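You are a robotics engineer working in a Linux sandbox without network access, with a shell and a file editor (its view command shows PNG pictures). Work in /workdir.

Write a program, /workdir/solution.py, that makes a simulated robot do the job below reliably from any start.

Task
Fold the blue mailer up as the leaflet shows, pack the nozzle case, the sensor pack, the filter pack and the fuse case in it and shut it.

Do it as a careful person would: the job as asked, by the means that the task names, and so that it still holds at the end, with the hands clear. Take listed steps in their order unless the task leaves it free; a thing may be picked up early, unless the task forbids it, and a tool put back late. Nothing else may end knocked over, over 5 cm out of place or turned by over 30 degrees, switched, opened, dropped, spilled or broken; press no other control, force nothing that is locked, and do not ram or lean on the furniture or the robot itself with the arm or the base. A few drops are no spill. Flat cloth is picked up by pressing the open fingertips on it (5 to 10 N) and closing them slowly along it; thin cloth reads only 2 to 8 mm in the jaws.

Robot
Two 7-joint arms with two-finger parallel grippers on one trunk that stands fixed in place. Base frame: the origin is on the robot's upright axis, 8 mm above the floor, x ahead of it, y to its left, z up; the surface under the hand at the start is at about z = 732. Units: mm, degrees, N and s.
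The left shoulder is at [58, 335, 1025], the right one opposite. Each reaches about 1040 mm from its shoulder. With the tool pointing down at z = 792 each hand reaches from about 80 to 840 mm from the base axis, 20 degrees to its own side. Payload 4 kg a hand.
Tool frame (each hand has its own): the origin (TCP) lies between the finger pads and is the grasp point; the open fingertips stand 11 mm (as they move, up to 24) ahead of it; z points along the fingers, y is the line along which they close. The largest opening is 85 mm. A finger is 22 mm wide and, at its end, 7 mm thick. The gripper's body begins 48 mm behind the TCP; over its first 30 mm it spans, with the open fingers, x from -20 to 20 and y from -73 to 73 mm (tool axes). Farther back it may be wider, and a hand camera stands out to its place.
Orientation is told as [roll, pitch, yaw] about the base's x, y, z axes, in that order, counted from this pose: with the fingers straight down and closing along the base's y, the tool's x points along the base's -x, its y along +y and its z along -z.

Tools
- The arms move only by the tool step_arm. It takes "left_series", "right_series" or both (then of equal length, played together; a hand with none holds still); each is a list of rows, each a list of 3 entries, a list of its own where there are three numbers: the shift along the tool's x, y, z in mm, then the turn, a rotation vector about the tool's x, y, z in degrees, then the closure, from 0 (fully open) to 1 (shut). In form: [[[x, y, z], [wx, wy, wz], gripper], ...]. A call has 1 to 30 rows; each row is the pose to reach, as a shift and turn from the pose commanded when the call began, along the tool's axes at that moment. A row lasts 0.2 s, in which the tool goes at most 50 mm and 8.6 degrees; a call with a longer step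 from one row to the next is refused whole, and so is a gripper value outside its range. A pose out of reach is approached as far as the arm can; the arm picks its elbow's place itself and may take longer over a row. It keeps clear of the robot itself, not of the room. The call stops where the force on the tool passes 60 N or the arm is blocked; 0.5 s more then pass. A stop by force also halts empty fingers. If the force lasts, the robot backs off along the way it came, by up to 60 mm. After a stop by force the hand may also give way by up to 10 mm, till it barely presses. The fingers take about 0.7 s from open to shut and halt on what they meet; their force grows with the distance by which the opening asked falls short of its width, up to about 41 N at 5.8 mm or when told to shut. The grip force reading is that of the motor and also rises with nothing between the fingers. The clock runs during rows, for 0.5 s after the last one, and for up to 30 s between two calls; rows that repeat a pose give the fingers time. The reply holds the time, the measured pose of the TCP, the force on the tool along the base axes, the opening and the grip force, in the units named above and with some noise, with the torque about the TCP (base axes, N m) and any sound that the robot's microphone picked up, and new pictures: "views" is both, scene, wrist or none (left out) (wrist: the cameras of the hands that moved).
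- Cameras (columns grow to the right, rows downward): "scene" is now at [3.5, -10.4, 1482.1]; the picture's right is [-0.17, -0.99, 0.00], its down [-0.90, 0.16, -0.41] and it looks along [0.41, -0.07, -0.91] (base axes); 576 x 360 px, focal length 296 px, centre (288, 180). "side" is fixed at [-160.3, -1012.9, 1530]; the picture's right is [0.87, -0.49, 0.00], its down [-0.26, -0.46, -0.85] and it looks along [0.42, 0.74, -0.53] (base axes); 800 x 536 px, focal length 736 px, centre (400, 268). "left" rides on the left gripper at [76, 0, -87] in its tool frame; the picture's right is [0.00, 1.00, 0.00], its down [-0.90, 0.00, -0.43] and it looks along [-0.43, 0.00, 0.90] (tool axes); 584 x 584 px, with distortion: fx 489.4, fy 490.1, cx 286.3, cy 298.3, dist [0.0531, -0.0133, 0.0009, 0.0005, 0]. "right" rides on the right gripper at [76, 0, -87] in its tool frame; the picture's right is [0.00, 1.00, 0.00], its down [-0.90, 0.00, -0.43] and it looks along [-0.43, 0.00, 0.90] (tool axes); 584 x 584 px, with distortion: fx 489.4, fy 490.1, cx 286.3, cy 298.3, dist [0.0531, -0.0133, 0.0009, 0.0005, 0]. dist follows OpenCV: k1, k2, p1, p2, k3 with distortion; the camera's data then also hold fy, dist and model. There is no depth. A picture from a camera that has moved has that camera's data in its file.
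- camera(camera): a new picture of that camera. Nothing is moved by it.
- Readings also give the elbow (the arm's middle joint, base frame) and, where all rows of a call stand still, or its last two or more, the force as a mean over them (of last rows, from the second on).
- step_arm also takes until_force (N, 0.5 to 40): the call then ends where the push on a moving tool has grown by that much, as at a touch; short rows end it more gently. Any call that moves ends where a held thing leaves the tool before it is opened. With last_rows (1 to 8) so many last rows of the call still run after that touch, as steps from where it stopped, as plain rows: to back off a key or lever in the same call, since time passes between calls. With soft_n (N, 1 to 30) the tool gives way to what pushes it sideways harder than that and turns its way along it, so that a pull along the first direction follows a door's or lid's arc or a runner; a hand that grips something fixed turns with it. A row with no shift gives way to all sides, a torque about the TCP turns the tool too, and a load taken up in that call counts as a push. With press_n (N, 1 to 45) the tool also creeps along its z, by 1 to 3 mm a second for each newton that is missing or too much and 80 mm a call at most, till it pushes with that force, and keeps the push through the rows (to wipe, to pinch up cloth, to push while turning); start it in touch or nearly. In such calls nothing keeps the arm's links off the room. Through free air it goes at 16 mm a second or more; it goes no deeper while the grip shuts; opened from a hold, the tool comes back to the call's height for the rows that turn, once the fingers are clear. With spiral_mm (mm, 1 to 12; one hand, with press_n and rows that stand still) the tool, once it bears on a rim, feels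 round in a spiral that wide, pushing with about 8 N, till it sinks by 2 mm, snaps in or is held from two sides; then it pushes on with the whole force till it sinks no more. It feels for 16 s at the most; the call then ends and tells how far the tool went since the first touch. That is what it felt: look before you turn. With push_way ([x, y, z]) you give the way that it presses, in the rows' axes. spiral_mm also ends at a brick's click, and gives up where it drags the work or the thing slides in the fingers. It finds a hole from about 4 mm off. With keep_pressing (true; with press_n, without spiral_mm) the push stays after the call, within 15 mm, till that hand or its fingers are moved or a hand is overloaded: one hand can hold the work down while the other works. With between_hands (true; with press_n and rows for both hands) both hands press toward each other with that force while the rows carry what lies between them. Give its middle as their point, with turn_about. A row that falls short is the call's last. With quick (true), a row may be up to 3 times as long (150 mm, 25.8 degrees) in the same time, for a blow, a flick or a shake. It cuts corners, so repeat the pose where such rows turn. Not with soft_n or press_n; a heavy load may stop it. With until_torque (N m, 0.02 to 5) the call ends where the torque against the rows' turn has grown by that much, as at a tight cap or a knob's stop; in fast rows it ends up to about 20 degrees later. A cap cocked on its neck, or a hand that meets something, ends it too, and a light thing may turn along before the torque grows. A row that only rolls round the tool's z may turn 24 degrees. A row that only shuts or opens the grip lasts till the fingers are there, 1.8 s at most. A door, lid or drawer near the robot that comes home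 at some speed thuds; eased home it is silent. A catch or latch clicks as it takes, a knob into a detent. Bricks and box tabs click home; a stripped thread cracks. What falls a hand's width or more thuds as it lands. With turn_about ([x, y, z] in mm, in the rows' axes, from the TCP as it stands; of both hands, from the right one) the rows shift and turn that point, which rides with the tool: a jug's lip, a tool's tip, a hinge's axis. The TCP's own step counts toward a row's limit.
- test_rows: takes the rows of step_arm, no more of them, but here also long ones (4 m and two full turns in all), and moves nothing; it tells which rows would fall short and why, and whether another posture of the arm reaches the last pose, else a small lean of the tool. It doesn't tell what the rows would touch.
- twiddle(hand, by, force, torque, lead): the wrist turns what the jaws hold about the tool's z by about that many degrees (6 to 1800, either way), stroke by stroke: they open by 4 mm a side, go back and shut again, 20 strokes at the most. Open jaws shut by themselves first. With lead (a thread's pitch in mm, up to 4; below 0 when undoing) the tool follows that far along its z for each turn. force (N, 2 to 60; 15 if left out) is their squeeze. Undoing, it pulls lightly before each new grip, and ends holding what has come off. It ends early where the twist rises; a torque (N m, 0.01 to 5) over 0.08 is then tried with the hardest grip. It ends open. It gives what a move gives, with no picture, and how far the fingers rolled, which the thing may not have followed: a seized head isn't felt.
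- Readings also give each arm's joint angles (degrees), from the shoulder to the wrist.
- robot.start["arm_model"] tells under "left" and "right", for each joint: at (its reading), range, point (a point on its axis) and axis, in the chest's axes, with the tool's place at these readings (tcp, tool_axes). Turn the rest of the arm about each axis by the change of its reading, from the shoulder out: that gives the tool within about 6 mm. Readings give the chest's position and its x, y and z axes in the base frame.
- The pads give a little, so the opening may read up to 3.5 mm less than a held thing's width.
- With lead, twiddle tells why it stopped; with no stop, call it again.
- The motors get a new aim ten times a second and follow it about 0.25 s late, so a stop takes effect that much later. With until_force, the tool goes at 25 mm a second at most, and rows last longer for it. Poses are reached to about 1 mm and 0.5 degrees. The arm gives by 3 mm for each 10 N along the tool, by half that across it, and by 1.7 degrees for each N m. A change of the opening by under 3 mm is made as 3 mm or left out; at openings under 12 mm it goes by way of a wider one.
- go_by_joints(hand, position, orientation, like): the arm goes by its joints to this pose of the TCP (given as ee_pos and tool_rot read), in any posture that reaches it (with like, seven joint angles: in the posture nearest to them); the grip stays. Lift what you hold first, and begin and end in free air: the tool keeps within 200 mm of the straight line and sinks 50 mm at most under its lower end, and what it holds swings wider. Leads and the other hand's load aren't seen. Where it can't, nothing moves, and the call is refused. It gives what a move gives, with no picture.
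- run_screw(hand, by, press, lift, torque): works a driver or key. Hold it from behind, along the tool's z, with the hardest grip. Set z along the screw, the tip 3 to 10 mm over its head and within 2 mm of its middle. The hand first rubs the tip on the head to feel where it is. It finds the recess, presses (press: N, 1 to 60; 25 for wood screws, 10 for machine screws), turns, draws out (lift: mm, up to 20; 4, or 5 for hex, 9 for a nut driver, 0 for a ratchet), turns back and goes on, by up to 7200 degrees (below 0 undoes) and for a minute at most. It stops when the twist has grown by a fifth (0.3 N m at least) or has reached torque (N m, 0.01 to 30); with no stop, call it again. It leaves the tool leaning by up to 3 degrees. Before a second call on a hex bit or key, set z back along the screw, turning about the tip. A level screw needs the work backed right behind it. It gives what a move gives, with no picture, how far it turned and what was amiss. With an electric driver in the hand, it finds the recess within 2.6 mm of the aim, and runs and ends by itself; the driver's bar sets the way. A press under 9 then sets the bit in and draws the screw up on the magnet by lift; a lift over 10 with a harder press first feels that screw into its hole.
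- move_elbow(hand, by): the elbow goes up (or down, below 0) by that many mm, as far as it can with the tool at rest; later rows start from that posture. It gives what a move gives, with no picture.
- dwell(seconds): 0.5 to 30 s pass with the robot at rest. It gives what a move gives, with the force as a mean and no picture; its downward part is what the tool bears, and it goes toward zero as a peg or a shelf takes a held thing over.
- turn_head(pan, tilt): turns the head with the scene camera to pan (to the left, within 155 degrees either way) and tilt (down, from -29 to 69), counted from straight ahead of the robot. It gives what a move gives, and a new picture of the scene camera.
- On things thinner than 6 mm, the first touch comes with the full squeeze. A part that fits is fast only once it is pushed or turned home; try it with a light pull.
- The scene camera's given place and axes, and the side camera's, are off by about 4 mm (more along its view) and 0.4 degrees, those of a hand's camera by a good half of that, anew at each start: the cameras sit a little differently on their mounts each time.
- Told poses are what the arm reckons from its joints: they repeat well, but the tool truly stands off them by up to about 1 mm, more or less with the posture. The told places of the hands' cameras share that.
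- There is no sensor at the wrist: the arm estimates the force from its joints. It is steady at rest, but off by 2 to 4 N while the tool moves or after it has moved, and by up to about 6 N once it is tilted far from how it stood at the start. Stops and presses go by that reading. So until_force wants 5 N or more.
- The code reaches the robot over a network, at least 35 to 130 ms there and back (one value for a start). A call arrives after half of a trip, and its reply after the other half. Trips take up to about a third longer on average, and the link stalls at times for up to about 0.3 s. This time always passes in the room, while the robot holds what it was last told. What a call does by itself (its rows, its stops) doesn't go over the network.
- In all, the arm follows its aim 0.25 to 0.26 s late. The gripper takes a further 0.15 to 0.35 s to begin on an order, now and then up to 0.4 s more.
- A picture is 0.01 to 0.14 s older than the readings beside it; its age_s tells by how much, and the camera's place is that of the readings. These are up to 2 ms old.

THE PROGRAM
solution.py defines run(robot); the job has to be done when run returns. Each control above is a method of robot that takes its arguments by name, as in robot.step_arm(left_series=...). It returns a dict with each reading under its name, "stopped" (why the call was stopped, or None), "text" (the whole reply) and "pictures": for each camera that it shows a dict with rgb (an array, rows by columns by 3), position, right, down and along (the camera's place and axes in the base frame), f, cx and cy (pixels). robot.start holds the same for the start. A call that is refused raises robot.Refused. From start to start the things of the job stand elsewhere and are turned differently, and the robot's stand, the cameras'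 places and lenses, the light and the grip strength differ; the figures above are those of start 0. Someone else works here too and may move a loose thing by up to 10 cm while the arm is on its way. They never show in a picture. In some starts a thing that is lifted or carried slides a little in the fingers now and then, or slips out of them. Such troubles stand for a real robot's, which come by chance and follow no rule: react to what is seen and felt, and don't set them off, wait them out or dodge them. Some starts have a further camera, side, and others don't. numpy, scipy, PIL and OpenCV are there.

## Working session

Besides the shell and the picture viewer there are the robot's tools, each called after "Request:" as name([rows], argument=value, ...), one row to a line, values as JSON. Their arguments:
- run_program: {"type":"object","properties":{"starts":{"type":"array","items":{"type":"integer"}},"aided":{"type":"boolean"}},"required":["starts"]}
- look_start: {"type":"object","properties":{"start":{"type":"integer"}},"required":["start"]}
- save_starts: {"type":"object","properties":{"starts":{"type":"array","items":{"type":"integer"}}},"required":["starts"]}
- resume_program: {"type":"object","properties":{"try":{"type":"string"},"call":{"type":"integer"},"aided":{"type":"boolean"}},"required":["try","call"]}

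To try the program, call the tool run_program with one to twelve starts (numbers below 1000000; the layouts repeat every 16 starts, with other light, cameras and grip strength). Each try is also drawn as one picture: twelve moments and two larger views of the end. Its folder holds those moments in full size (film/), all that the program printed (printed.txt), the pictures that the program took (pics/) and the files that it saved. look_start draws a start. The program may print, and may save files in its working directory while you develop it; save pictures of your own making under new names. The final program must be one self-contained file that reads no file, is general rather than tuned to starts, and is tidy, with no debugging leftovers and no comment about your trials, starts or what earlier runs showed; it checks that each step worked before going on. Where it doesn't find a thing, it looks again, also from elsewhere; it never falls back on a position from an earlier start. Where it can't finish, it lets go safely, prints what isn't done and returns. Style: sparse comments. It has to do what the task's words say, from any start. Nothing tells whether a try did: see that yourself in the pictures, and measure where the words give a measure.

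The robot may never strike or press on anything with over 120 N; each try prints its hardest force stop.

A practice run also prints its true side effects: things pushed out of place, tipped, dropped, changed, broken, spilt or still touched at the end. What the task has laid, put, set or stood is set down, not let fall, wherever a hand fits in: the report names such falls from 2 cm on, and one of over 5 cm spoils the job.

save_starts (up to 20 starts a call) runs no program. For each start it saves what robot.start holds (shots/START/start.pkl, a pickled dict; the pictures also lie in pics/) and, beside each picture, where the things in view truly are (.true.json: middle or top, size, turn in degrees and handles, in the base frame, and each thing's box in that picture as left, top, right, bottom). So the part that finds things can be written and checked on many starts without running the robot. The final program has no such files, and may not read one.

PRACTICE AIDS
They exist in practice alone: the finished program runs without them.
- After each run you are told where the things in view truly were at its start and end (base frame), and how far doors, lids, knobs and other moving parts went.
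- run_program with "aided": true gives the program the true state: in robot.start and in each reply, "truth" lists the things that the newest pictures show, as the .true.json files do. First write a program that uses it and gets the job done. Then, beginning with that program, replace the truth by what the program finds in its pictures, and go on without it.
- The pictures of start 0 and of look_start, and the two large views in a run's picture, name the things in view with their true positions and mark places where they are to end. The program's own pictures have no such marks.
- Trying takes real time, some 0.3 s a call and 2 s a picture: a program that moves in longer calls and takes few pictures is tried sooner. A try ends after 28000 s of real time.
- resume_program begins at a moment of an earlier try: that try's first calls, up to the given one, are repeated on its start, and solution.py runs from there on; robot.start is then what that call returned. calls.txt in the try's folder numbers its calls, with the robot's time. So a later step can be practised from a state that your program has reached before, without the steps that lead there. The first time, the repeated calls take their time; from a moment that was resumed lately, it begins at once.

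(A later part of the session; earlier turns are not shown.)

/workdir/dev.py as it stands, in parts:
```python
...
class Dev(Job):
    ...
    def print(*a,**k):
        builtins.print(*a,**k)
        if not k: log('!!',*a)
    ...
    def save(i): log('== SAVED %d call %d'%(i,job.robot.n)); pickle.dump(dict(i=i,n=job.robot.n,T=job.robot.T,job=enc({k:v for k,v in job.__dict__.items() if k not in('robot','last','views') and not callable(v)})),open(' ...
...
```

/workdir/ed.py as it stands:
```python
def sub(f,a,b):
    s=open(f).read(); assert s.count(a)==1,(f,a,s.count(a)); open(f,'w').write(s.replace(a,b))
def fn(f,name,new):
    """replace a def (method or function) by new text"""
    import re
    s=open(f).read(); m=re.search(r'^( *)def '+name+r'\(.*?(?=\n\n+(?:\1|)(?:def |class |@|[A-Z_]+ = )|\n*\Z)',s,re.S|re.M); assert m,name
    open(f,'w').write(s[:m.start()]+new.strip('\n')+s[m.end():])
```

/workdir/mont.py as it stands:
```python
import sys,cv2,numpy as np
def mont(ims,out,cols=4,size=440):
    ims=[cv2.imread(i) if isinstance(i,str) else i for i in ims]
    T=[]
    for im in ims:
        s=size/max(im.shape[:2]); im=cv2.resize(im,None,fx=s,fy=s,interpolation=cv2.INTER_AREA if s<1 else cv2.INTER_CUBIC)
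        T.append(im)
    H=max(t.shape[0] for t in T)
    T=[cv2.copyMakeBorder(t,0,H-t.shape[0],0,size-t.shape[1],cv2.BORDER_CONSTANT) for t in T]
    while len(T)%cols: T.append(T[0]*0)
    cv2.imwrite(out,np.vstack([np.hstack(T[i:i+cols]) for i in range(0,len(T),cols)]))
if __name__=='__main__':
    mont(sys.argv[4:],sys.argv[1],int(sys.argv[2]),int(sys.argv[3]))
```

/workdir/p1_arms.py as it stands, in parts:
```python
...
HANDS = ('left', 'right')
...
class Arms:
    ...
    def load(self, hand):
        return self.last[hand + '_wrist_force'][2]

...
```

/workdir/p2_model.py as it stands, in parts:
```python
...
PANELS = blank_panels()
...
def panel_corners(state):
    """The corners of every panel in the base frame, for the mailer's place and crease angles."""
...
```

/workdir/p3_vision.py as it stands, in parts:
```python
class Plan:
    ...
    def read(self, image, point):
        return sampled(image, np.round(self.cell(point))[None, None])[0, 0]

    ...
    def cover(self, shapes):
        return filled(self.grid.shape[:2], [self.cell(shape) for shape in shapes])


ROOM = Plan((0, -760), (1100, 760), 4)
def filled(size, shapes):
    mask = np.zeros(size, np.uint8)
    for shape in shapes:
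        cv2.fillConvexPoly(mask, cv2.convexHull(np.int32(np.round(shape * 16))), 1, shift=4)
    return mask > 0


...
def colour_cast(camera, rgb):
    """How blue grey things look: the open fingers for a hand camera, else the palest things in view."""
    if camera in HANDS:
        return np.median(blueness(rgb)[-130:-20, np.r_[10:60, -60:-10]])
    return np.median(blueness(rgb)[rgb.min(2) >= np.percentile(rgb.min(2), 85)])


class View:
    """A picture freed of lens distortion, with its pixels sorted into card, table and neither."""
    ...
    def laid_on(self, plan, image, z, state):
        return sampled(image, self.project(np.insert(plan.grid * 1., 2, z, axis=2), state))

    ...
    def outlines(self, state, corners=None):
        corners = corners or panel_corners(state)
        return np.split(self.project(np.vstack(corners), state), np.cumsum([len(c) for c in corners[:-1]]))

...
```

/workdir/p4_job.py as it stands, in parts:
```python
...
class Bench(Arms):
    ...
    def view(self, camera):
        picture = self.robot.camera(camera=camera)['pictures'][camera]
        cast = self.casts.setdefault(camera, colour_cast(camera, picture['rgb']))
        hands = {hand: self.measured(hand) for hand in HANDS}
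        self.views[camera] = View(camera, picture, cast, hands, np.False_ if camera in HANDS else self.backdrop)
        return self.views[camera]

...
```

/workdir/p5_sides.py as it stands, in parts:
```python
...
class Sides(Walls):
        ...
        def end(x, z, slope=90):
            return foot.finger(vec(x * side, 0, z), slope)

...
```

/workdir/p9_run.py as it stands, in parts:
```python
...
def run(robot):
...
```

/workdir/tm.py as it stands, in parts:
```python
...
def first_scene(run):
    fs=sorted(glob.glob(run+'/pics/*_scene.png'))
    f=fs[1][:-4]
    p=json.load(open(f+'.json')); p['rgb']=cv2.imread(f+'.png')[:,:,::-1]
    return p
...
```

Request:
save_starts(starts=[200,201,202,203,204,205,206,207,208,209,210,211,212,213,214,215,216,217,218,219])

```text
shots/200: start.pkl, pics/000_scene.true.json, pics/000_right.true.json, pics/000_left.true.json, pics/000_side.true.json
shots/201: start.pkl, pics/000_scene.true.json, pics/000_right.true.json, pics/000_left.true.json, pics/000_side.true.json
shots/202: start.pkl, pics/000_scene.true.json, pics/000_right.true.json, pics/000_left.true.json, pics/000_side.true.json
shots/203: start.pkl, pics/000_scene.true.json, pics/000_right.true.json, pics/000_left.true.json, pics/000_side.true.json
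shots/204: start.pkl, pics/000_scene.true.json, pics/000_right.true.json, pics/000_left.true.json, pics/000_side.true.json
shots/205: start.pkl, pics/000_scene.true.json, pics/000_right.true.json, pics/000_left.true.json, pics/000_side.true.json
shots/206: start.pkl, pics/000_scene.true.json, pics/000_right.true.json, pics/000_left.true.json, pics/000_side.true.json
shots/207: start.pkl, pics/000_scene.true.json, pics/000_right.true.json, pics/000_left.true.json, pics/000_side.true.json
shots/208: start.pkl, pics/000_scene.true.json, pics/000_right.true.json, pics/000_left.true.json, pics/000_side.true.json
shots/209: start.pkl, pics/000_scene.true.json, pics/000_right.true.json, pics/000_left.true.json, pics/000_side.true.json
shots/210: start.pkl, pics/000_scene.true.json, pics/000_right.true.json, pics/000_left.true.json, pics/000_side.true.json
shots/211: start.pkl, pics/000_scene.true.json, pics/000_right.true.json, pics/000_left.true.json, pics/000_side.true.json
shots/212: start.pkl, pics/000_scene.true.json, pics/000_right.true.json, pics/000_left.true.json, pics/000_side.true.json
shots/213: start.pkl, pics/000_scene.true.json, pics/000_right.true.json, pics/000_left.true.json, pics/000_side.true.json
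shots/214: start.pkl, pics/000_scene.true.json, pics/000_right.true.json, pics/000_left.true.json, pics/000_side.true.json
shots/215: start.pkl, pics/000_scene.true.json, pics/000_right.true.json, pics/000_left.true.json, pics/000_side.true.json
shots/216: start.pkl, pics/000_scene.true.json, pics/000_right.true.json, pics/000_left.true.json, pics/000_side.true.json
shots/217: start.pkl, pics/000_scene.true.json, pics/000_right.true.json, pics/000_left.true.json, pics/000_side.true.json
shots/218: start.pkl, pics/000_scene.true.json, pics/000_right.true.json, pics/000_left.true.json, pics/000_side.true.json
shots/219: start.pkl, pics/000_scene.true.json, pics/000_right.true.json, pics/000_left.true.json, pics/000_side.true.json
```

```bash
cd /workdir; ls shots/200 shots/200/pics; head -c 700 shots/200/pics/*scene.true.json; df -h . | tail -1
```

```text
shots/200:
pics
start.pkl

shots/200/pics:
000_left.json
000_left.png
000_left.true.json
000_right.json
000_right.png
000_right.true.json
000_scene.json
000_scene.png
000_scene.true.json
000_side.json
000_side.png
000_side.true.json
{"time_s": 0.0, "things": [{"name": "blue mailer", "centre": [613.0, -194.0, 745.0], "size": [196.0, 113.0, 3.0], "yaw": 84.0, "tilt": 0, "foot_top_z": [743.0, 746.0], "box": [281, 137, 333, 162]}, {"name": "nozzle case", "centre": [374.0, 267.0, 751.0], "size": [62.0, 36.0, 16.0], "yaw": -135.0, "tilt": 0, "foot_top_z": [743.0, 759.0], "box": [174, 213, 197, 233]}, {"name": "blue mailer inside", "top": [609.0, -193.0, 746.0], "size": [152.0, 86.0], "yaw": 84.0}, {"name": "sensor pack", "centre": [479.0, 301.0, 752.0], "size": [72.0, 28.0, 17.0], "yaw": 118.0, "tilt": 0, "foot_top_z": [743.0, 760.0], "box": [165, 188, 188, 206]}, {"name": "filter pack", "centre": [330.0, -300.0, 751.0], "siz/dev/vda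        252G  8.6G   73G  11% /
```

Request:
save_starts(starts=[220,221,222,223,224,225,226,227,228,229,230,231,232,233,234,235,236,237,238,239])

```text
shots/220: start.pkl, pics/000_scene.true.json, pics/000_right.true.json, pics/000_left.true.json, pics/000_side.true.json
shots/221: start.pkl, pics/000_scene.true.json, pics/000_right.true.json, pics/000_left.true.json, pics/000_side.true.json
shots/222: start.pkl, pics/000_scene.true.json, pics/000_right.true.json, pics/000_left.true.json, pics/000_side.true.json
shots/223: start.pkl, pics/000_scene.true.json, pics/000_right.true.json, pics/000_left.true.json, pics/000_side.true.json
shots/224: start.pkl, pics/000_scene.true.json, pics/000_right.true.json, pics/000_left.true.json, pics/000_side.true.json
shots/225: start.pkl, pics/000_scene.true.json, pics/000_right.true.json, pics/000_left.true.json, pics/000_side.true.json
shots/226: start.pkl, pics/000_scene.true.json, pics/000_right.true.json, pics/000_left.true.json, pics/000_side.true.json
shots/227: start.pkl, pics/000_scene.true.json, pics/000_right.true.json, pics/000_left.true.json, pics/000_side.true.json
shots/228: start.pkl, pics/000_scene.true.json, pics/000_right.true.json, pics/000_left.true.json, pics/000_side.true.json
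shots/229: start.pkl, pics/000_scene.true.json, pics/000_right.true.json, pics/000_left.true.json, pics/000_side.true.json
shots/230: start.pkl, pics/000_scene.true.json, pics/000_right.true.json, pics/000_left.true.json, pics/000_side.true.json
shots/231: start.pkl, pics/000_scene.true.json, pics/000_right.true.json, pics/000_left.true.json, pics/000_side.true.json
shots/232: start.pkl, pics/000_scene.true.json, pics/000_right.true.json, pics/000_left.true.json, pics/000_side.true.json
shots/233: start.pkl, pics/000_scene.true.json, pics/000_right.true.json, pics/000_left.true.json, pics/000_side.true.json
shots/234: start.pkl, pics/000_scene.true.json, pics/000_right.true.json, pics/000_left.true.json, pics/000_side.true.json
shots/235: start.pkl, pics/000_scene.true.json, pics/000_right.true.json, pics/000_left.true.json, pics/000_side.true.json
shots/236: start.pkl, pics/000_scene.true.json, pics/000_right.true.json, pics/000_left.true.json, pics/000_side.true.json
shots/237: start.pkl, pics/000_scene.true.json, pics/000_right.true.json, pics/000_left.true.json, pics/000_side.true.json
shots/238: start.pkl, pics/000_scene.true.json, pics/000_right.true.json, pics/000_left.true.json, pics/000_side.true.json
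shots/239: start.pkl, pics/000_scene.true.json, pics/000_right.true.json, pics/000_left.true.json, pics/000_side.true.json
```

Request:
save_starts(starts=[240,241,242,243,244,245,246,247,248,249,250,251,252,253,254,255,256,257,258,259])

```text
shots/240: start.pkl, pics/000_scene.true.json, pics/000_right.true.json, pics/000_left.true.json, pics/000_side.true.json
shots/241: start.pkl, pics/000_scene.true.json, pics/000_right.true.json, pics/000_left.true.json, pics/000_side.true.json
shots/242: start.pkl, pics/000_scene.true.json, pics/000_right.true.json, pics/000_left.true.json, pics/000_side.true.json
shots/243: start.pkl, pics/000_scene.true.json, pics/000_right.true.json, pics/000_left.true.json, pics/000_side.true.json
shots/244: start.pkl, pics/000_scene.true.json, pics/000_right.true.json, pics/000_left.true.json, pics/000_side.true.json
shots/245: start.pkl, pics/000_scene.true.json, pics/000_right.true.json, pics/000_left.true.json, pics/000_side.true.json
shots/246: start.pkl, pics/000_scene.true.json, pics/000_right.true.json, pics/000_left.true.json, pics/000_side.true.json
shots/247: start.pkl, pics/000_scene.true.json, pics/000_right.true.json, pics/000_left.true.json, pics/000_side.true.json
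shots/248: start.pkl, pics/000_scene.true.json, pics/000_right.true.json, pics/000_left.true.json, pics/000_side.true.json
shots/249: start.pkl, pics/000_scene.true.json, pics/000_right.true.json, pics/000_left.true.json, pics/000_side.true.json
shots/250: start.pkl, pics/000_scene.true.json, pics/000_right.true.json, pics/000_left.true.json, pics/000_side.true.json
shots/251: start.pkl, pics/000_scene.true.json, pics/000_right.true.json, pics/000_left.true.json, pics/000_side.true.json
shots/252: start.pkl, pics/000_scene.true.json, pics/000_right.true.json, pics/000_left.true.json, pics/000_side.true.json
shots/253: start.pkl, pics/000_scene.true.json, pics/000_right.true.json, pics/000_left.true.json, pics/000_side.true.json
shots/254: start.pkl, pics/000_scene.true.json, pics/000_right.true.json, pics/000_left.true.json, pics/000_side.true.json
shots/255: start.pkl, pics/000_scene.true.json, pics/000_right.true.json, pics/000_left.true.json, pics/000_side.true.json
shots/256: start.pkl, pics/000_scene.true.json, pics/000_right.true.json, pics/000_left.true.json, pics/000_side.true.json
shots/257: start.pkl, pics/000_scene.true.json, pics/000_right.true.json, pics/000_left.true.json, pics/000_side.true.json
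shots/258: start.pkl, pics/000_scene.true.json, pics/000_right.true.json, pics/000_left.true.json, pics/000_side.true.json
shots/259: start.pkl, pics/000_scene.true.json, pics/000_right.true.json, pics/000_left.true.json, pics/000_side.true.json
```

Request:
save_starts(starts=[260,261,262,263,264,265,266,267,268,269,270,271,272,273,274,275,276,277,278,279])

```text
shots/260: start.pkl, pics/000_scene.true.json, pics/000_right.true.json, pics/000_left.true.json, pics/000_side.true.json
shots/261: start.pkl, pics/000_scene.true.json, pics/000_right.true.json, pics/000_left.true.json, pics/000_side.true.json
shots/262: start.pkl, pics/000_scene.true.json, pics/000_right.true.json, pics/000_left.true.json, pics/000_side.true.json
shots/263: start.pkl, pics/000_scene.true.json, pics/000_right.true.json, pics/000_left.true.json, pics/000_side.true.json
shots/264: start.pkl, pics/000_scene.true.json, pics/000_right.true.json, pics/000_left.true.json, pics/000_side.true.json
shots/265: start.pkl, pics/000_scene.true.json, pics/000_right.true.json, pics/000_left.true.json, pics/000_side.true.json
shots/266: start.pkl, pics/000_scene.true.json, pics/000_right.true.json, pics/000_left.true.json, pics/000_side.true.json
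shots/267: start.pkl, pics/000_scene.true.json, pics/000_right.true.json, pics/000_left.true.json, pics/000_side.true.json
shots/268: start.pkl, pics/000_scene.true.json, pics/000_right.true.json, pics/000_left.true.json, pics/000_side.true.json
shots/269: start.pkl, pics/000_scene.true.json, pics/000_right.true.json, pics/000_left.true.json, pics/000_side.true.json
shots/270: start.pkl, pics/000_scene.true.json, pics/000_right.true.json, pics/000_left.true.json, pics/000_side.true.json
shots/271: start.pkl, pics/000_scene.true.json, pics/000_right.true.json, pics/000_left.true.json, pics/000_side.true.json
shots/272: start.pkl, pics/000_scene.true.json, pics/000_right.true.json, pics/000_left.true.json, pics/000_side.true.json
shots/273: start.pkl, pics/000_scene.true.json, pics/000_right.true.json, pics/000_left.true.json, pics/000_side.true.json
shots/274: start.pkl, pics/000_scene.true.json, pics/000_right.true.json, pics/000_left.true.json, pics/000_side.true.json
shots/275: start.pkl, pics/000_scene.true.json, pics/000_right.true.json, pics/000_left.true.json, pics/000_side.true.json
shots/276: start.pkl, pics/000_scene.true.json, pics/000_right.true.json, pics/000_left.true.json, pics/000_side.true.json
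shots/277: start.pkl, pics/000_scene.true.json, pics/000_right.true.json, pics/000_left.true.json, pics/000_side.true.json
shots/278: start.pkl, pics/000_scene.true.json, pics/000_right.true.json, pics/000_left.true.json, pics/000_side.true.json
shots/279: start.pkl, pics/000_scene.true.json, pics/000_right.true.json, pics/000_left.true.json, pics/000_side.true.json
```

Request:
save_starts(starts=[280,281,282,283,284,285,286,287,288,289,290,291,292,293,294,295,296,297,298,299])

```text
shots/280: start.pkl, pics/000_scene.true.json, pics/000_right.true.json, pics/000_left.true.json, pics/000_side.true.json
shots/281: start.pkl, pics/000_scene.true.json, pics/000_right.true.json, pics/000_left.true.json, pics/000_side.true.json
shots/282: start.pkl, pics/000_scene.true.json, pics/000_right.true.json, pics/000_left.true.json, pics/000_side.true.json
shots/283: start.pkl, pics/000_scene.true.json, pics/000_right.true.json, pics/000_left.true.json, pics/000_side.true.json
shots/284: start.pkl, pics/000_scene.true.json, pics/000_right.true.json, pics/000_left.true.json, pics/000_side.true.json
shots/285: start.pkl, pics/000_scene.true.json, pics/000_right.true.json, pics/000_left.true.json, pics/000_side.true.json
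shots/286: start.pkl, pics/000_scene.true.json, pics/000_right.true.json, pics/000_left.true.json, pics/000_side.true.json
shots/287: start.pkl, pics/000_scene.true.json, pics/000_right.true.json, pics/000_left.true.json, pics/000_side.true.json
shots/288: start.pkl, pics/000_scene.true.json, pics/000_right.true.json, pics/000_left.true.json, pics/000_side.true.json
shots/289: start.pkl, pics/000_scene.true.json, pics/000_right.true.json, pics/000_left.true.json, pics/000_side.true.json
shots/290: start.pkl, pics/000_scene.true.json, pics/000_right.true.json, pics/000_left.true.json, pics/000_side.true.json
shots/291: start.pkl, pics/000_scene.true.json, pics/000_right.true.json, pics/000_left.true.json, pics/000_side.true.json
shots/292: start.pkl, pics/000_scene.true.json, pics/000_right.true.json, pics/000_left.true.json, pics/000_side.true.json
shots/293: start.pkl, pics/000_scene.true.json, pics/000_right.true.json, pics/000_left.true.json, pics/000_side.true.json
shots/294: start.pkl, pics/000_scene.true.json, pics/000_right.true.json, pics/000_left.true.json, pics/000_side.true.json
shots/295: start.pkl, pics/000_scene.true.json, pics/000_right.true.json, pics/000_left.true.json, pics/000_side.true.json
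shots/296: start.pkl, pics/000_scene.true.json, pics/000_right.true.json, pics/000_left.true.json, pics/000_side.true.json
shots/297: start.pkl, pics/000_scene.true.json, pics/000_right.true.json, pics/000_left.true.json, pics/000_side.true.json
shots/298: start.pkl, pics/000_scene.true.json, pics/000_right.true.json, pics/000_left.true.json, pics/000_side.true.json
shots/299: start.pkl, pics/000_scene.true.json, pics/000_right.true.json, pics/000_left.true.json, pics/000_side.true.json
```

Request:
save_starts(starts=[300,301,302,303,304,305,306,307,308,309,310,311,312,313,314,315,316,317,318,319])

```text
shots/300: start.pkl, pics/000_scene.true.json, pics/000_right.true.json, pics/000_left.true.json, pics/000_side.true.json
shots/301: start.pkl, pics/000_scene.true.json, pics/000_right.true.json, pics/000_left.true.json, pics/000_side.true.json
shots/302: start.pkl, pics/000_scene.true.json, pics/000_right.true.json, pics/000_left.true.json, pics/000_side.true.json
shots/303: start.pkl, pics/000_scene.true.json, pics/000_right.true.json, pics/000_left.true.json, pics/000_side.true.json
shots/304: start.pkl, pics/000_scene.true.json, pics/000_right.true.json, pics/000_left.true.json, pics/000_side.true.json
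shots/305: start.pkl, pics/000_scene.true.json, pics/000_right.true.json, pics/000_left.true.json, pics/000_side.true.json
shots/306: start.pkl, pics/000_scene.true.json, pics/000_right.true.json, pics/000_left.true.json, pics/000_side.true.json
shots/307: start.pkl, pics/000_scene.true.json, pics/000_right.true.json, pics/000_left.true.json, pics/000_side.true.json
shots/308: start.pkl, pics/000_scene.true.json, pics/000_right.true.json, pics/000_left.true.json, pics/000_side.true.json
shots/309: start.pkl, pics/000_scene.true.json, pics/000_right.true.json, pics/000_left.true.json, pics/000_side.true.json
shots/310: start.pkl, pics/000_scene.true.json, pics/000_right.true.json, pics/000_left.true.json, pics/000_side.true.json
shots/311: start.pkl, pics/000_scene.true.json, pics/000_right.true.json, pics/000_left.true.json, pics/000_side.true.json
shots/312: start.pkl, pics/000_scene.true.json, pics/000_right.true.json, pics/000_left.true.json, pics/000_side.true.json
shots/313: start.pkl, pics/000_scene.true.json, pics/000_right.true.json, pics/000_left.true.json, pics/000_side.true.json
shots/314: start.pkl, pics/000_scene.true.json, pics/000_right.true.json, pics/000_left.true.json, pics/000_side.true.json
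shots/315: start.pkl, pics/000_scene.true.json, pics/000_right.true.json, pics/000_left.true.json, pics/000_side.true.json
shots/316: start.pkl, pics/000_scene.true.json, pics/000_right.true.json, pics/000_left.true.json, pics/000_side.true.json
shots/317: start.pkl, pics/000_scene.true.json, pics/000_right.true.json, pics/000_left.true.json, pics/000_side.true.json
shots/318: start.pkl, pics/000_scene.true.json, pics/000_right.true.json, pics/000_left.true.json, pics/000_side.true.json
shots/319: start.pkl, pics/000_scene.true.json, pics/000_right.true.json, pics/000_left.true.json, pics/000_side.true.json
```

```bash
cd /workdir && cat > tm3.py <<'EOF'
from tm import *
import pickle
rows=[]
for d in sorted(glob.glob('shots/*')):
    n=int(d.split('/')[1])
    if not 200<=n<1000: continue
    S=pickle.load(open(d+'/start.pkl','rb')); p=S['pictures']['scene']
    T={t['name']:t for c in ('scene','side','left','right') if os.path.exists(d+'/pics/000_%s.true.json'%c) for t in json.load(open(d+'/pics/000_%s.true.json'%c))['things']}
    m=T['blue mailer']; st={**dict.fromkeys(PANELS,0.),'x':m['centre'][0],'y':m['centre'][1],'z':m['foot_top_z'][0],'yaw':m['yaw']}
    cast=colour_cast('scene',p['rgb']); v=View('scene',p,cast,{},np.False_)
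    ins=filled(v.card.shape,v.outlines(st)); dist=ndimage.distance_transform_edt(~ins)
    ring=(dist>3)&(dist<40)&(v.tint<-.1)&(v.rgb[...,0]>50)
    card=ndimage.binary_erosion(ins,iterations=2)&(v.tint>.15)
    noise=[float(np.median(np.abs(np.float32(q['rgb'][...,1])-cv2.GaussianBlur(np.float32(q['rgb'][...,1]),(0,0),1.)))) for q in (S['pictures'][c] for c in ('scene','left','right'))]
    rows.append((n,np.median(v.tint[ring]),np.median(v.tint[card]) if card.any() else np.nan,np.median(v.rgb[...,0][ring]),cast,*[colour_cast(h,S['pictures'][h]['rgb']) for h in HANDS],*[np.percentile(S['pictures'][h]['rgb'][...,0],70) for h in HANDS],*noise))
A=np.array(rows); np.save('v/tm3.npy',A)
for i,name in enumerate('table card light cast castL castR lightL lightR noise noiseL noiseR'.split(),1):
    o=A[np.argsort(A[:,i])]; o=o[~np.isnan(o[:,i])]
    print(name,'low',[(int(r[0]),round(r[i],2).item()) for r in o[:4]],'med %.2f'%np.nanmedian(A[:,i]),'high',[(int(r[0]),round(r[i],2).item()) for r in o[-4:]])
EOF
python3 tm3.py 2>&1 | tail -12
```

```text
table low [(208, -0.75), (254, -0.72), (219, -0.72), (203, -0.71)] med -0.45 high [(316, -0.31), (280, -0.3), (261, -0.29), (236, -0.28)]
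card low [(291, 0.5), (293, 0.51), (222, 0.53), (209, 0.54)] med 0.65 high [(279, 0.8), (254, 0.84), (286, 0.86), (246, 0.91)]
light low [(273, 100.0), (221, 109.0), (251, 112.0), (259, 113.0)] med 148.50 high [(294, 185.0), (248, 187.0), (280, 190.0), (299, 192.0)]
cast low [(231, -0.18), (225, -0.17), (224, -0.15), (290, -0.13)] med -0.02 high [(220, 0.11), (263, 0.12), (301, 0.12), (300, 0.19)]
castL low [(245, -0.25), (212, -0.23), (260, -0.22), (200, -0.21)] med -0.07 high [(298, 0.08), (240, 0.11), (230, 0.13), (308, 0.24)]
castR low [(205, -0.26), (270, -0.24), (233, -0.23), (221, -0.23)] med -0.09 high [(215, 0.09), (239, 0.1), (264, 0.12), (246, 0.18)]
lightL low [(310, 106.0), (230, 109.0), (221, 111.0), (251, 113.0)] med 143.00 high [(283, 186.0), (210, 187.0), (261, 193.0), (264, 197.0)]
lightR low [(215, 110.0), (266, 114.0), (236, 116.0), (277, 117.0)] med 147.50 high [(261, 194.0), (294, 203.0), (315, 208.0), (317, 209.0)]
noise low [(247, 0.78), (223, 0.82), (215, 0.82), (286, 0.82)] med 1.30 high [(253, 1.9), (280, 1.91), (308, 1.94), (222, 2.07)]
noiseL low [(227, 0.41), (316, 0.42), (298, 0.44), (255, 0.44)] med 0.83 high [(314, 1.34), (315, 1.36), (221, 1.39), (262, 1.4)]
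noiseR low [(275, 0.41), (215, 0.41), (269, 0.42), (288, 0.43)] med 0.78 high [(290, 1.32), (296, 1.33), (284, 1.35), (204, 1.38)]
```

```bash
cd /workdir; python3 - <<'EOF'
from ed import *
fn('p3_vision.py','table_map','''
def table_map(view, state):
    """The table's top on the room's map, and the part of it that large things such as the leaflet take up."""
    bare = view.laid_on(ROOM, view.table, state['z'], state) > 0.5
    patches = ndimage.binary_opening(bare, iterations=3)
    mailer = ndimage.binary_dilation(ROOM.cover(panel_corners(state)), iterations=4)
    adjoining = patches & ndimage.binary_propagation(mailer, mask=patches | mailer)
    top = filled(bare.shape, [np.argwhere(adjoining)[:, ::-1]])
    taken = top & ~bare & ~mailer
    return top, ndimage.binary_dilation(ndimage.binary_opening(taken, np.ones((25, 25))), iterations=6, mask=taken)
''')
EOF
cat > tm4.py <<'EOF'
from tm import *
import pickle
F=pickle.load(open('v/firsts.pkl','rb'))
res={}
for n,(r,st) in F.items():
    p=first_scene(r); v=View('scene',p,colour_cast('scene',p['rgb']),{},np.False_)
    top,taken=table_map(v,st); x,y=ROOM.grid[...,0],ROOM.grid[...,1]
    edge=x[top&(abs(y)<10)].min(); lf=x[taken&(abs(y)<330)&(x>edge+250)].min(initial=2000)
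    res.setdefault(n%16,[]).append('%d/%d/%d'%(edge,lf,top.sum()/1000))
for k,vv in res.items(): print(k,*vv)
EOF
python3 tm4.py
python3 - <<'EOF'
import glob,json,subprocess,numpy as np
fs=[]
for d in sorted(glob.glob('/workdir/runs/095_start*')):
    if d.endswith('132'): continue
    R=sorted(glob.glob(d+'/pics/*right.png'))
    low=[f for f in R if (lambda j:j['position'][2]<1000 and abs(j['position'][1])<30 and j['along'][0]>.3)(json.load(open(f[:-4]+'.json')))]
    fs+=[low[-1],R[-1]]
subprocess.run(['python3','mont.py','v/end.png','6','250']+fs,cwd='/workdir')
EOF
```

```text
0 232/724/63 228/724/62 228/720/64 232/732/64
1 228/684/62 240/692/62 232/680/61 236/684/61 228/684/62
2 232/692/62 232/700/67 232/688/62 236/688/62
3 292/760/65 292/756/64 284/752/63 288/756/62
4 272/696/62 284/708/63 276/700/63 284/704/63
5 232/700/62 236/704/63 228/692/62 236/700/62
6 328/816/62 312/812/63 328/812/62 320/808/63 316/812/63
7 260/716/63 256/708/63 248/696/63 260/716/64 248/704/62
8 300/764/62 308/772/63 304/768/62 304/764/62
9 384/884/57 372/880/58 380/884/58 376/876/58
10 328/808/62 328/812/62 332/812/62 284/816/64
11 328/800/61 328/796/61 324/796/61
12 280/716/63 288/724/62 280/720/62 280/712/62
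13 272/764/63 284/772/62 276/764/63
14 376/824/58 380/828/58 376/828/58 372/816/59
15 372/792/59 380/804/58 368/788/59
```

View /workdir/v/end.png

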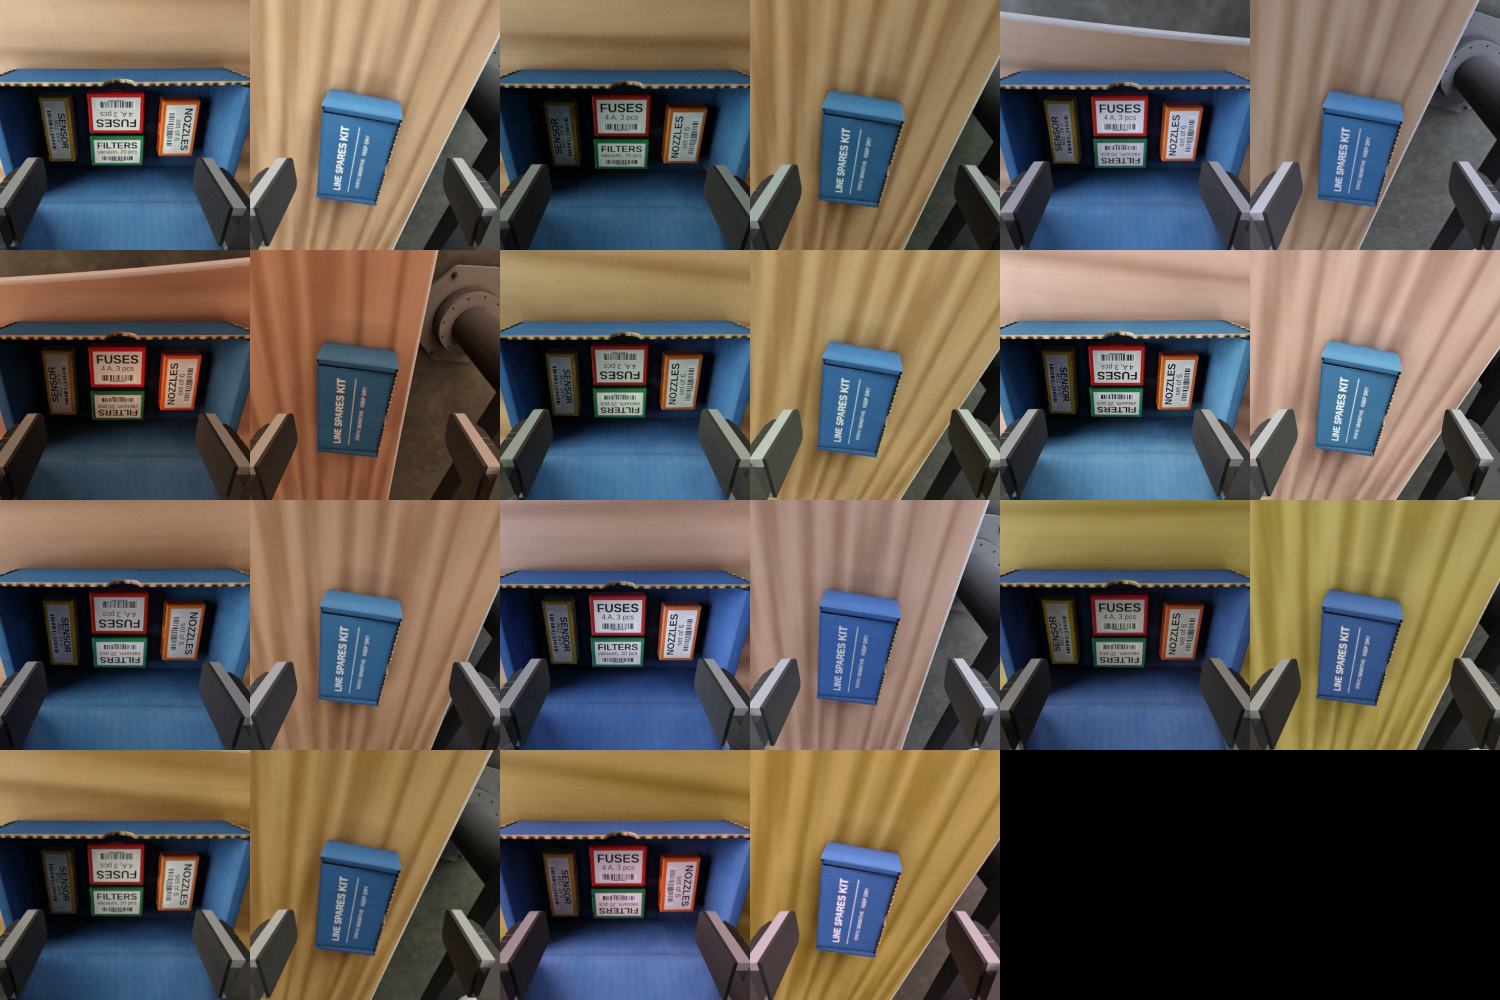

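```bash
cd /workdir && python3 tm.py 2 runs/092_start40010 runs/092_start122 && python3 -c "
import cv2;i=cv2.imread('v/tm.png');cv2.imwrite('v/tm.png',cv2.resize(i,None,fx=1.6,fy=1.6))"; grep -n "" runs/095_start124/printed.txt; python3 - <<'EOF'
import re
L=open('/workdir/runs/095_start124/calls.txt').read().split('\n')
print(''.join({'step_arm':'s','camera':'c','dwell':'D','go_by_joints':'J','turn_head':'H'}[l.split()[3]]+('['+l.split()[0]+']' if int(l.split()[0])%20==0 else '') for l in L if l))
EOF
```

```text
1:Setback: the fingers find nothing to press on
2:The mailer is folded, packed and shut.
JJHcsDccsDccsDccscss[20]scscssscscccscscssss[40]scsscccscscssssscssc[60]ccsscsssssscccsscsss[80]ssscccsscsssssscccsc[100]ssscccsssssssDsssccc[120]scssscccssssssssDsss[140]cccscsssscccscsssccc[160]ssDsssDssssJscccscss[180]scccssDsssDssscccssc[200]sscccsssssssssssssDs[220]sssssDsssscccsscsscc[240]csssssssssssssDsssss[260]sssssssscccsscsscccs[280]ssssssssssssDssssssD[300]sssscccsscscccssDsss[320]cccsscscccssDssscccs[340]cssscccssDssscccscsc[360]ssscccsscccsssscccss[380]scccscscssscccscccss[400]sssccccssscccssscccs[420]cscssscccscccssssccc[440]ssscccscscssscccsccc[460]sssscccssscccscccscc[480]csccccssscccssssssDs[500]cccsssssDsssccc
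```

View /workdir/v/tm.png

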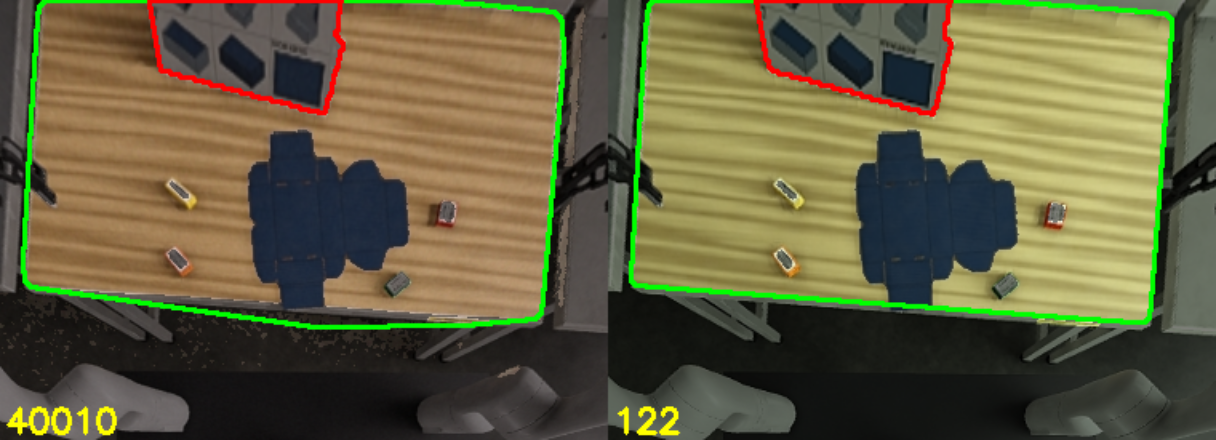

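```bash
cd /workdir && python3 - <<'EOF'
from ed import *
fn('p3_vision.py','table_map','''
def table_map(view, state):
    """The table's top on the room's map, and the part of it that large things such as the leaflet take up."""
    bare, red = (view.laid_on(ROOM, image, state['z'], state) for image in (view.table, view.rgb[..., 0]))
    mailer = ndimage.binary_dilation(ROOM.cover(panel_corners(state)), iterations=4)
    parts, _ = ndimage.label(ndimage.binary_opening((bare > 0.5) & (red > 55), iterations=3))
    # The mailer and the leaflet together may cut the bare top in two.
    large = [part for part in np.unique(parts[mailer]) if part and (parts == part).sum() > 4000]
    top = filled(parts.shape, [np.argwhere(np.isin(parts, large))[:, ::-1]])
    taken = top & (bare <= 0.5) & ~mailer
    return top, ndimage.binary_dilation(ndimage.binary_opening(taken, np.ones((25, 25))), iterations=6, mask=taken)
''')
EOF
python3 tm4.py; python3 - <<'EOF'
import cv2,numpy as np
m=np.zeros((5,5),np.uint8)
try:
    h=cv2.convexHull(np.zeros((0,2),np.int32)); print(h); cv2.fillConvexPoly(m,h,1,shift=4)
except Exception as e: print(type(e),str(e)[:80])
EOF
```

```text
0 232/724/63 228/724/62 228/720/63 232/732/64
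1 228/684/62 240/692/62 232/680/61 236/684/61 228/684/62
2 232/692/62 232/700/66 232/688/62 236/688/62
3 292/760/64 292/756/64 284/752/63 288/756/62
4 272/696/62 284/708/63 276/700/63 284/704/63
5 232/700/62 236/704/63 228/692/62 236/700/62
6 328/816/62 312/812/63 328/812/62 320/808/63 316/812/63
7 260/716/63 256/708/63 248/696/62 260/716/64 248/704/62
8 300/764/62 308/772/63 304/768/62 304/764/62
9 384/884/57 372/880/58 380/884/58 376/876/58
10 328/808/62 328/812/62 332/812/62 320/816/63
11 328/800/61 328/796/61 324/796/61
12 280/716/63 288/724/62 280/720/62 280/712/62
13 272/764/63 284/772/62 276/764/63
14 376/824/58 380/828/58 376/828/58 372/816/59
15 372/792/59 380/804/58 368/788/58
None
<class 'cv2.error'> OpenCV(4.12.0) /io/opencv/modules/imgproc/src/drawing.cpp:2404: error: (-215:Ass
```

```bash
cd /workdir && cat p5_sides.py; ls runs/095_start124/pics | grep png | tr '\n' ' ' | cut -c1-1500
```

```text
def across_side(side, pad, lean, w, forward=10):
    """Jaws astride a side wall; pad is the inner fingertip's distance from the middle and its height."""
    R = turn(Y, side * lean) @ grip_axes(90, 0, -forward)
    tip = vec(side * pad[0], 0, pad[1] + 11 * sind(forward))
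    return Pose(tip + vec(side * cosd(lean), 0, -sind(lean)) * w / 2, R, w)


def rolling(side, angle, radius, outer_pad, lean=0, rise=0):
    """The inner finger on a side's inner wall, which points along angle (270 is straight down)."""
    hinge = vec(np.interp(angle, [165, 270], [96, 91.4]), np.interp(angle, [165, 270], [60, 59]) + rise)
    pad = hinge + radius * vec(cosd(angle), sind(angle)) + 1.3 * vec(sind(angle), -cosd(angle))
    return across_side(side, pad, lean, (outer_pad - pad[0]) / cosd(lean))


class Sides(Walls):
    """Turns the ears in and rolls the side walls over them."""

    def fold_ear(self, hand, wall):
        side, back = SIDE[hand], wall == 'back'
        end = 1 if back else -1
        crease = Crease([95 * side, end * (56.5 + 16 * cosd(self.state[wall])), 14], X * side, -Y * end)

        def push(angle):
            R = grip_axes(90 - 90 * side, side * back * np.interp(angle, [60, 120], [45, 0]),
                          np.interp(angle, [20, 80, 140, 165], [0, -15, -15, -22] if back else [0, 0, 0, 8]))
            return Pose(crease.point + 40 * crease.along(angle) + 13.8 * crease.behind(angle), R, 0)

        first = min(self.state[f'{hand} {wall} ear'], 45) - 25
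        beside = push(first).moved(45 * side * X)
        self.move(hand, [beside.raised(100), beside, push(first)])
        self.move(hand, [push(a) for a in range(-75, 166, 15) if a > first], 150)
        self.wait(3)
        self.move(hand, [push(a) for a in range(150, 69, -15)]
                  + [push(60).moved(20 * side * X), push(60).moved(vec(50 * side, 0, 100))], 150)
        self.state[f'{hand} {wall} ear'] = 92

    def fold_ears(self, hand):
        side = SIDE[hand]
        self.hold(OTHER[hand], Pose([-25 * side, -5, 7.5], grip_axes(90 + 90 * side, -25 * side), 0))
        for wall in ('back', 'front'):
            self.fold_ear(hand, wall)
        self.move(OTHER[hand], [self.at(OTHER[hand]).raised(100)])

    def ears_are_in(self, hand):
        ears = [ear for ear in EARS if hand in ear]
        self.inspect(*({ear: range(-54, 61, 6)} for ear in ears))
        for ear in ears:
            angle, plainness = ear_angle([self.views[camera] for camera in HANDS], self.state, ear)
            self.state[ear] = angle if plainness > 0.45 else min(self.state[ear], 60)
        return min(self.state[ear] for ear in ears) > 85

    def hold_ears(self, hand):
        """Pinches both ears of one end and draws them down, just so far that the long walls stand upright."""
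        down = Pose([95 * SIDE[hand], 0, CARD], grip_axes(-90), 0)
        pinch = down.raised(max(0.9 * (88.5 - (self.state['front'] + self.state['back']) / 2), 1))
        self.approach(hand, pinch.opened(40).raised(100))
        self.move(hand, [pinch.opened(40).raised(12), pinch.opened(20).raised(4)]
                  + [pinch.opened(12)] * 2 + [pinch] * 4)
        self.move(hand, [down.raised(-14)], 30)
        self.state.update(front=88, back=88)
        self.look_again()
        if not self.holds(hand):
            raise Setback('the fingers have missed the ears')

    def hold_side(self, hand):
        down = Pose([95 * SIDE[hand], 0, CARD], grip_axes(-90), 0)
        self.approach(hand, down.opened(30).raised(100))
        self.move(hand, [down.opened(30).raised(12), down.opened(20).raised(3)] + [down.raised(1)] * 4)
        self.move(hand, [down.raised(-12)], 30)
        self.look_again()

    def lift_side(self, hand):
        """Lifts the side's far end, which also breaks in its top crease, then pushes it up and over."""
        side = SIDE[hand]
        foot, top = Crease([98 * side, 0, 1.3], X * side), Crease([96 * side, 0, 59], X * side)

        def end(x, z, slope=90):
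            return foot.finger(vec(x * side, 0, z), slope)

        def wedge(angle):
            stops = [1, 5, 12, 22, 35]
            return foot.finger(foot.face(angle, np.interp(angle, stops, [116, 108, 94, 88, 86])),
                               np.interp(angle, stops, [85, 70, 52, 50, 45]))

        def over(angle):
            return top.finger(top.face(angle, np.interp(angle, [95, 165], [30, 34])),
                              np.interp(angle, [100, 165], [45, 90]))

        self.move(hand, [end(225, 70)])
        floor = self.feel(hand, end(225, 0))
        way = ([(217.5, -1.5), (213.5, -1.5)] + [(210.5, z) for z in (-1.5, -1.5, -1, 0, 1, 2, 3.5, 6, 9, 14)]
               + [(209.5, 20), (207.5, 30), (203, 40), (196, 49), (186, 56, 88)] + [(174, 58, 85)] * 5)
        give = len(self.locked) * foot.out
        self.move(hand, [end(*stop).moved(floor * Z - give) for stop in way], 70)
        self.move(hand, [end(200, 40), end(218, 15), end(224, 3)], 150)
        self.move(hand, [wedge(a).raised(floor + 1.5) for a in (1, 5, 12, 17, 22)], 100)
        self.move(hand, [wedge(a) for a in (28, 35, 42, 48)], 100)
        self.move(hand, [wedge(a) for a in (56, 64, 72, 80, 88)], 100)
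        self.move(hand, [over(a) for a in range(95, 166, 10)], 100)
        self.move(hand, [across_side(side, (63, 67), 0, 0)], 100)
        self.move(hand, [rolling(side, 168, 35, 116)] * 2 + [rolling(side, 180, 41, 112, 8)], 50)

    def gather_side(self, hand):
        """Presses the top crease of a side that has sprung back half rolled up, and gets the jaws astride it."""
        side = SIDE[hand]
        foot, top = Crease([98 * side, 0, 1.3], X * side), Crease([96.5 * side, 0, 59], X * side)

        def astride(angle):
            lean, w = np.interp(angle, [45, 80], [35, 8]), np.interp(angle, [45, 80], [40, 55])
            pad = foot.face(angle, 50) - w * foot.along(-lean)
            return across_side(side, (pad[0] * side, pad[2]), lean, w)

        up = [foot.finger(foot.face(angle, radius), 45)
              for angle, radius in ((25, 50), (45, 50), (65, 50), (90, 52), (90, 60))]
        over = [top.finger(top.face(slope + 90, 12), slope).raised(-depth)
                for slope, depth in ((45, 0), (60, 2), (75, 6), (100, 11))]
        beside = up[0].moved(40 * foot.out)
        self.move(hand, [beside.raised(90), beside])
        self.move(hand, up, 60)
        self.move(hand, over, 30)
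        self.wait(3)
        self.move(hand, over[::-1] + up[:0:-1], 100)
        self.move(hand, [astride(35).moved(vec(20 * side, 0, 70))] * 2 + [astride(35)])
        self.move(hand, [astride(angle) for angle in range(44, 81, 9)], 60)

    def roll_side(self, hand):
        """Rolls the inner wall against the outer one, wipes it down in a light pinch and seats the tabs."""
        side, self.clicks = SIDE[hand], 0
        self.move(hand, [rolling(side, 195, 42, 104, 8), rolling(side, 210, 44, 101, 4)], 50)
        self.move(hand, [rolling(side, *stop) for stop in ((225, 46, 102), (240, 48, 104, -5), (250, 49, 106, -9))], 25)
        self.wait(2)
        pinch = rolling(side, 270, 49, 105.5, -9, 3.5)
        self.move(hand, [rolling(side, 258, 49, 105.5, -9, 2)] * 3 + [pinch.opened(12.5)] * 5, 25)
        for w, depth in ((12.5, 10), (9.4, 17)):
            if not self.clicks:
                self.move(hand, [self.at(hand).opened(w)] * 3 + [pinch.opened(w).raised(-depth)], 15)
        free, strip = pinch.opened(30).raised(-6), across_side(side, (93, 61), 0, 0, 0)
        self.move(hand, [free] * 5 + [free.raised(66), strip.raised(18)], 100)
        self.press({hand: strip}, 28)
        self.wait(2)
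        self.move(hand, [strip.raised(60)])

    def fold_side(self, hand):
        other = OTHER[hand]
        if other in self.locked:
            self.hold_side(other)
        else:
            self.hold_ears(other)
        if self.state[hand + ' outer'] > 30 and self.state[hand + ' top'] + self.state[hand + ' inner'] > 75:
            self.gather_side(hand)
        else:
            self.lift_side(hand)
        self.roll_side(hand)
        self.state.update({hand + ' outer': 90, hand + ' top': 90, hand + ' inner': 90, 'front': 90, 'back': 89})
        free = self.frame.get(self.measured(other, 0)).opened(30)
        self.move(other, [free] * 5 + [free.raised(90)], 100)

    def side_is_locked(self, hand):
        outer, top, inner = (f'{hand} {part}' for part in ('outer', 'top', 'inner'))
        self.inspect({outer: range(0, 91, 15), top: range(0, 91, 30), inner: range(0, 91, 30)})
        if self.clicks and self.state[outer] > 84:
            self.state.update(dict.fromkeys((outer, top, inner, hand + ' front ear', hand + ' back ear'), 90))
            self.locked.add(hand)
            self.clicks = 0
        return hand in self.locked
000_left.png 000_right.png 000_scene.png 000_side.png 005_scene.png 006_scene.png 010_left.png 011_right.png 015_left.png 016_right.png 020_left.png 021_right.png 023_scene.png 027_scene.png 029_scene.png 033_scene.png 035_scene.png 036_left.png 037_right.png 040_right.png 042_right.png 050_right.png 054_scene.png 055_left.png 056_right.png 059_right.png 061_right.png 069_right.png 073_scene.png 074_left.png 075_right.png 078_scene.png 086_scene.png 087_left.png 088_right.png 091_scene.png 099_scene.png 100_left.png 101_right.png 104_scene.png 112_scene.png 113_left.png 114_right.png 116_scene.png 120_scene.png 121_left.png 122_right.png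 137_scene.png 138_left.png 139_right.png 141_scene.png 145_scene.png 146_left.png 147_right.png 163_scene.png 164_left.png 165_right.png 167_scene.png 173_scene.png 174_left.png 175_right.png 177_scene.png 181_scene.png 182_left.png 183_right.png 200_scene.png 201_left.png 202_right.png 204_scene.png 208_scene.png 209_left.png 210_right.png 223_scene.png 224_left.png 225_right.png 228_scene.png 231_scene.png 232_left.png 233_right.png 261_scene.png 262_left.png 263_right.png 266_scene.png 269_scene.png 270_left.png 271_right.png 301_scene.png 302_left.png 303_right.png 306_scene.png 309_scene.png 310_left.png 311_right.png 339_scene.png 340_left.png 341_right.png 344_scene.png 346_scene.png 347_left.png 348_right.png 355_scene.png 356_left.png 357_right.png 360_scene.png 362_scene.png 363_left.png 364_right.png 371_scene.png 372_left.png 373_
```

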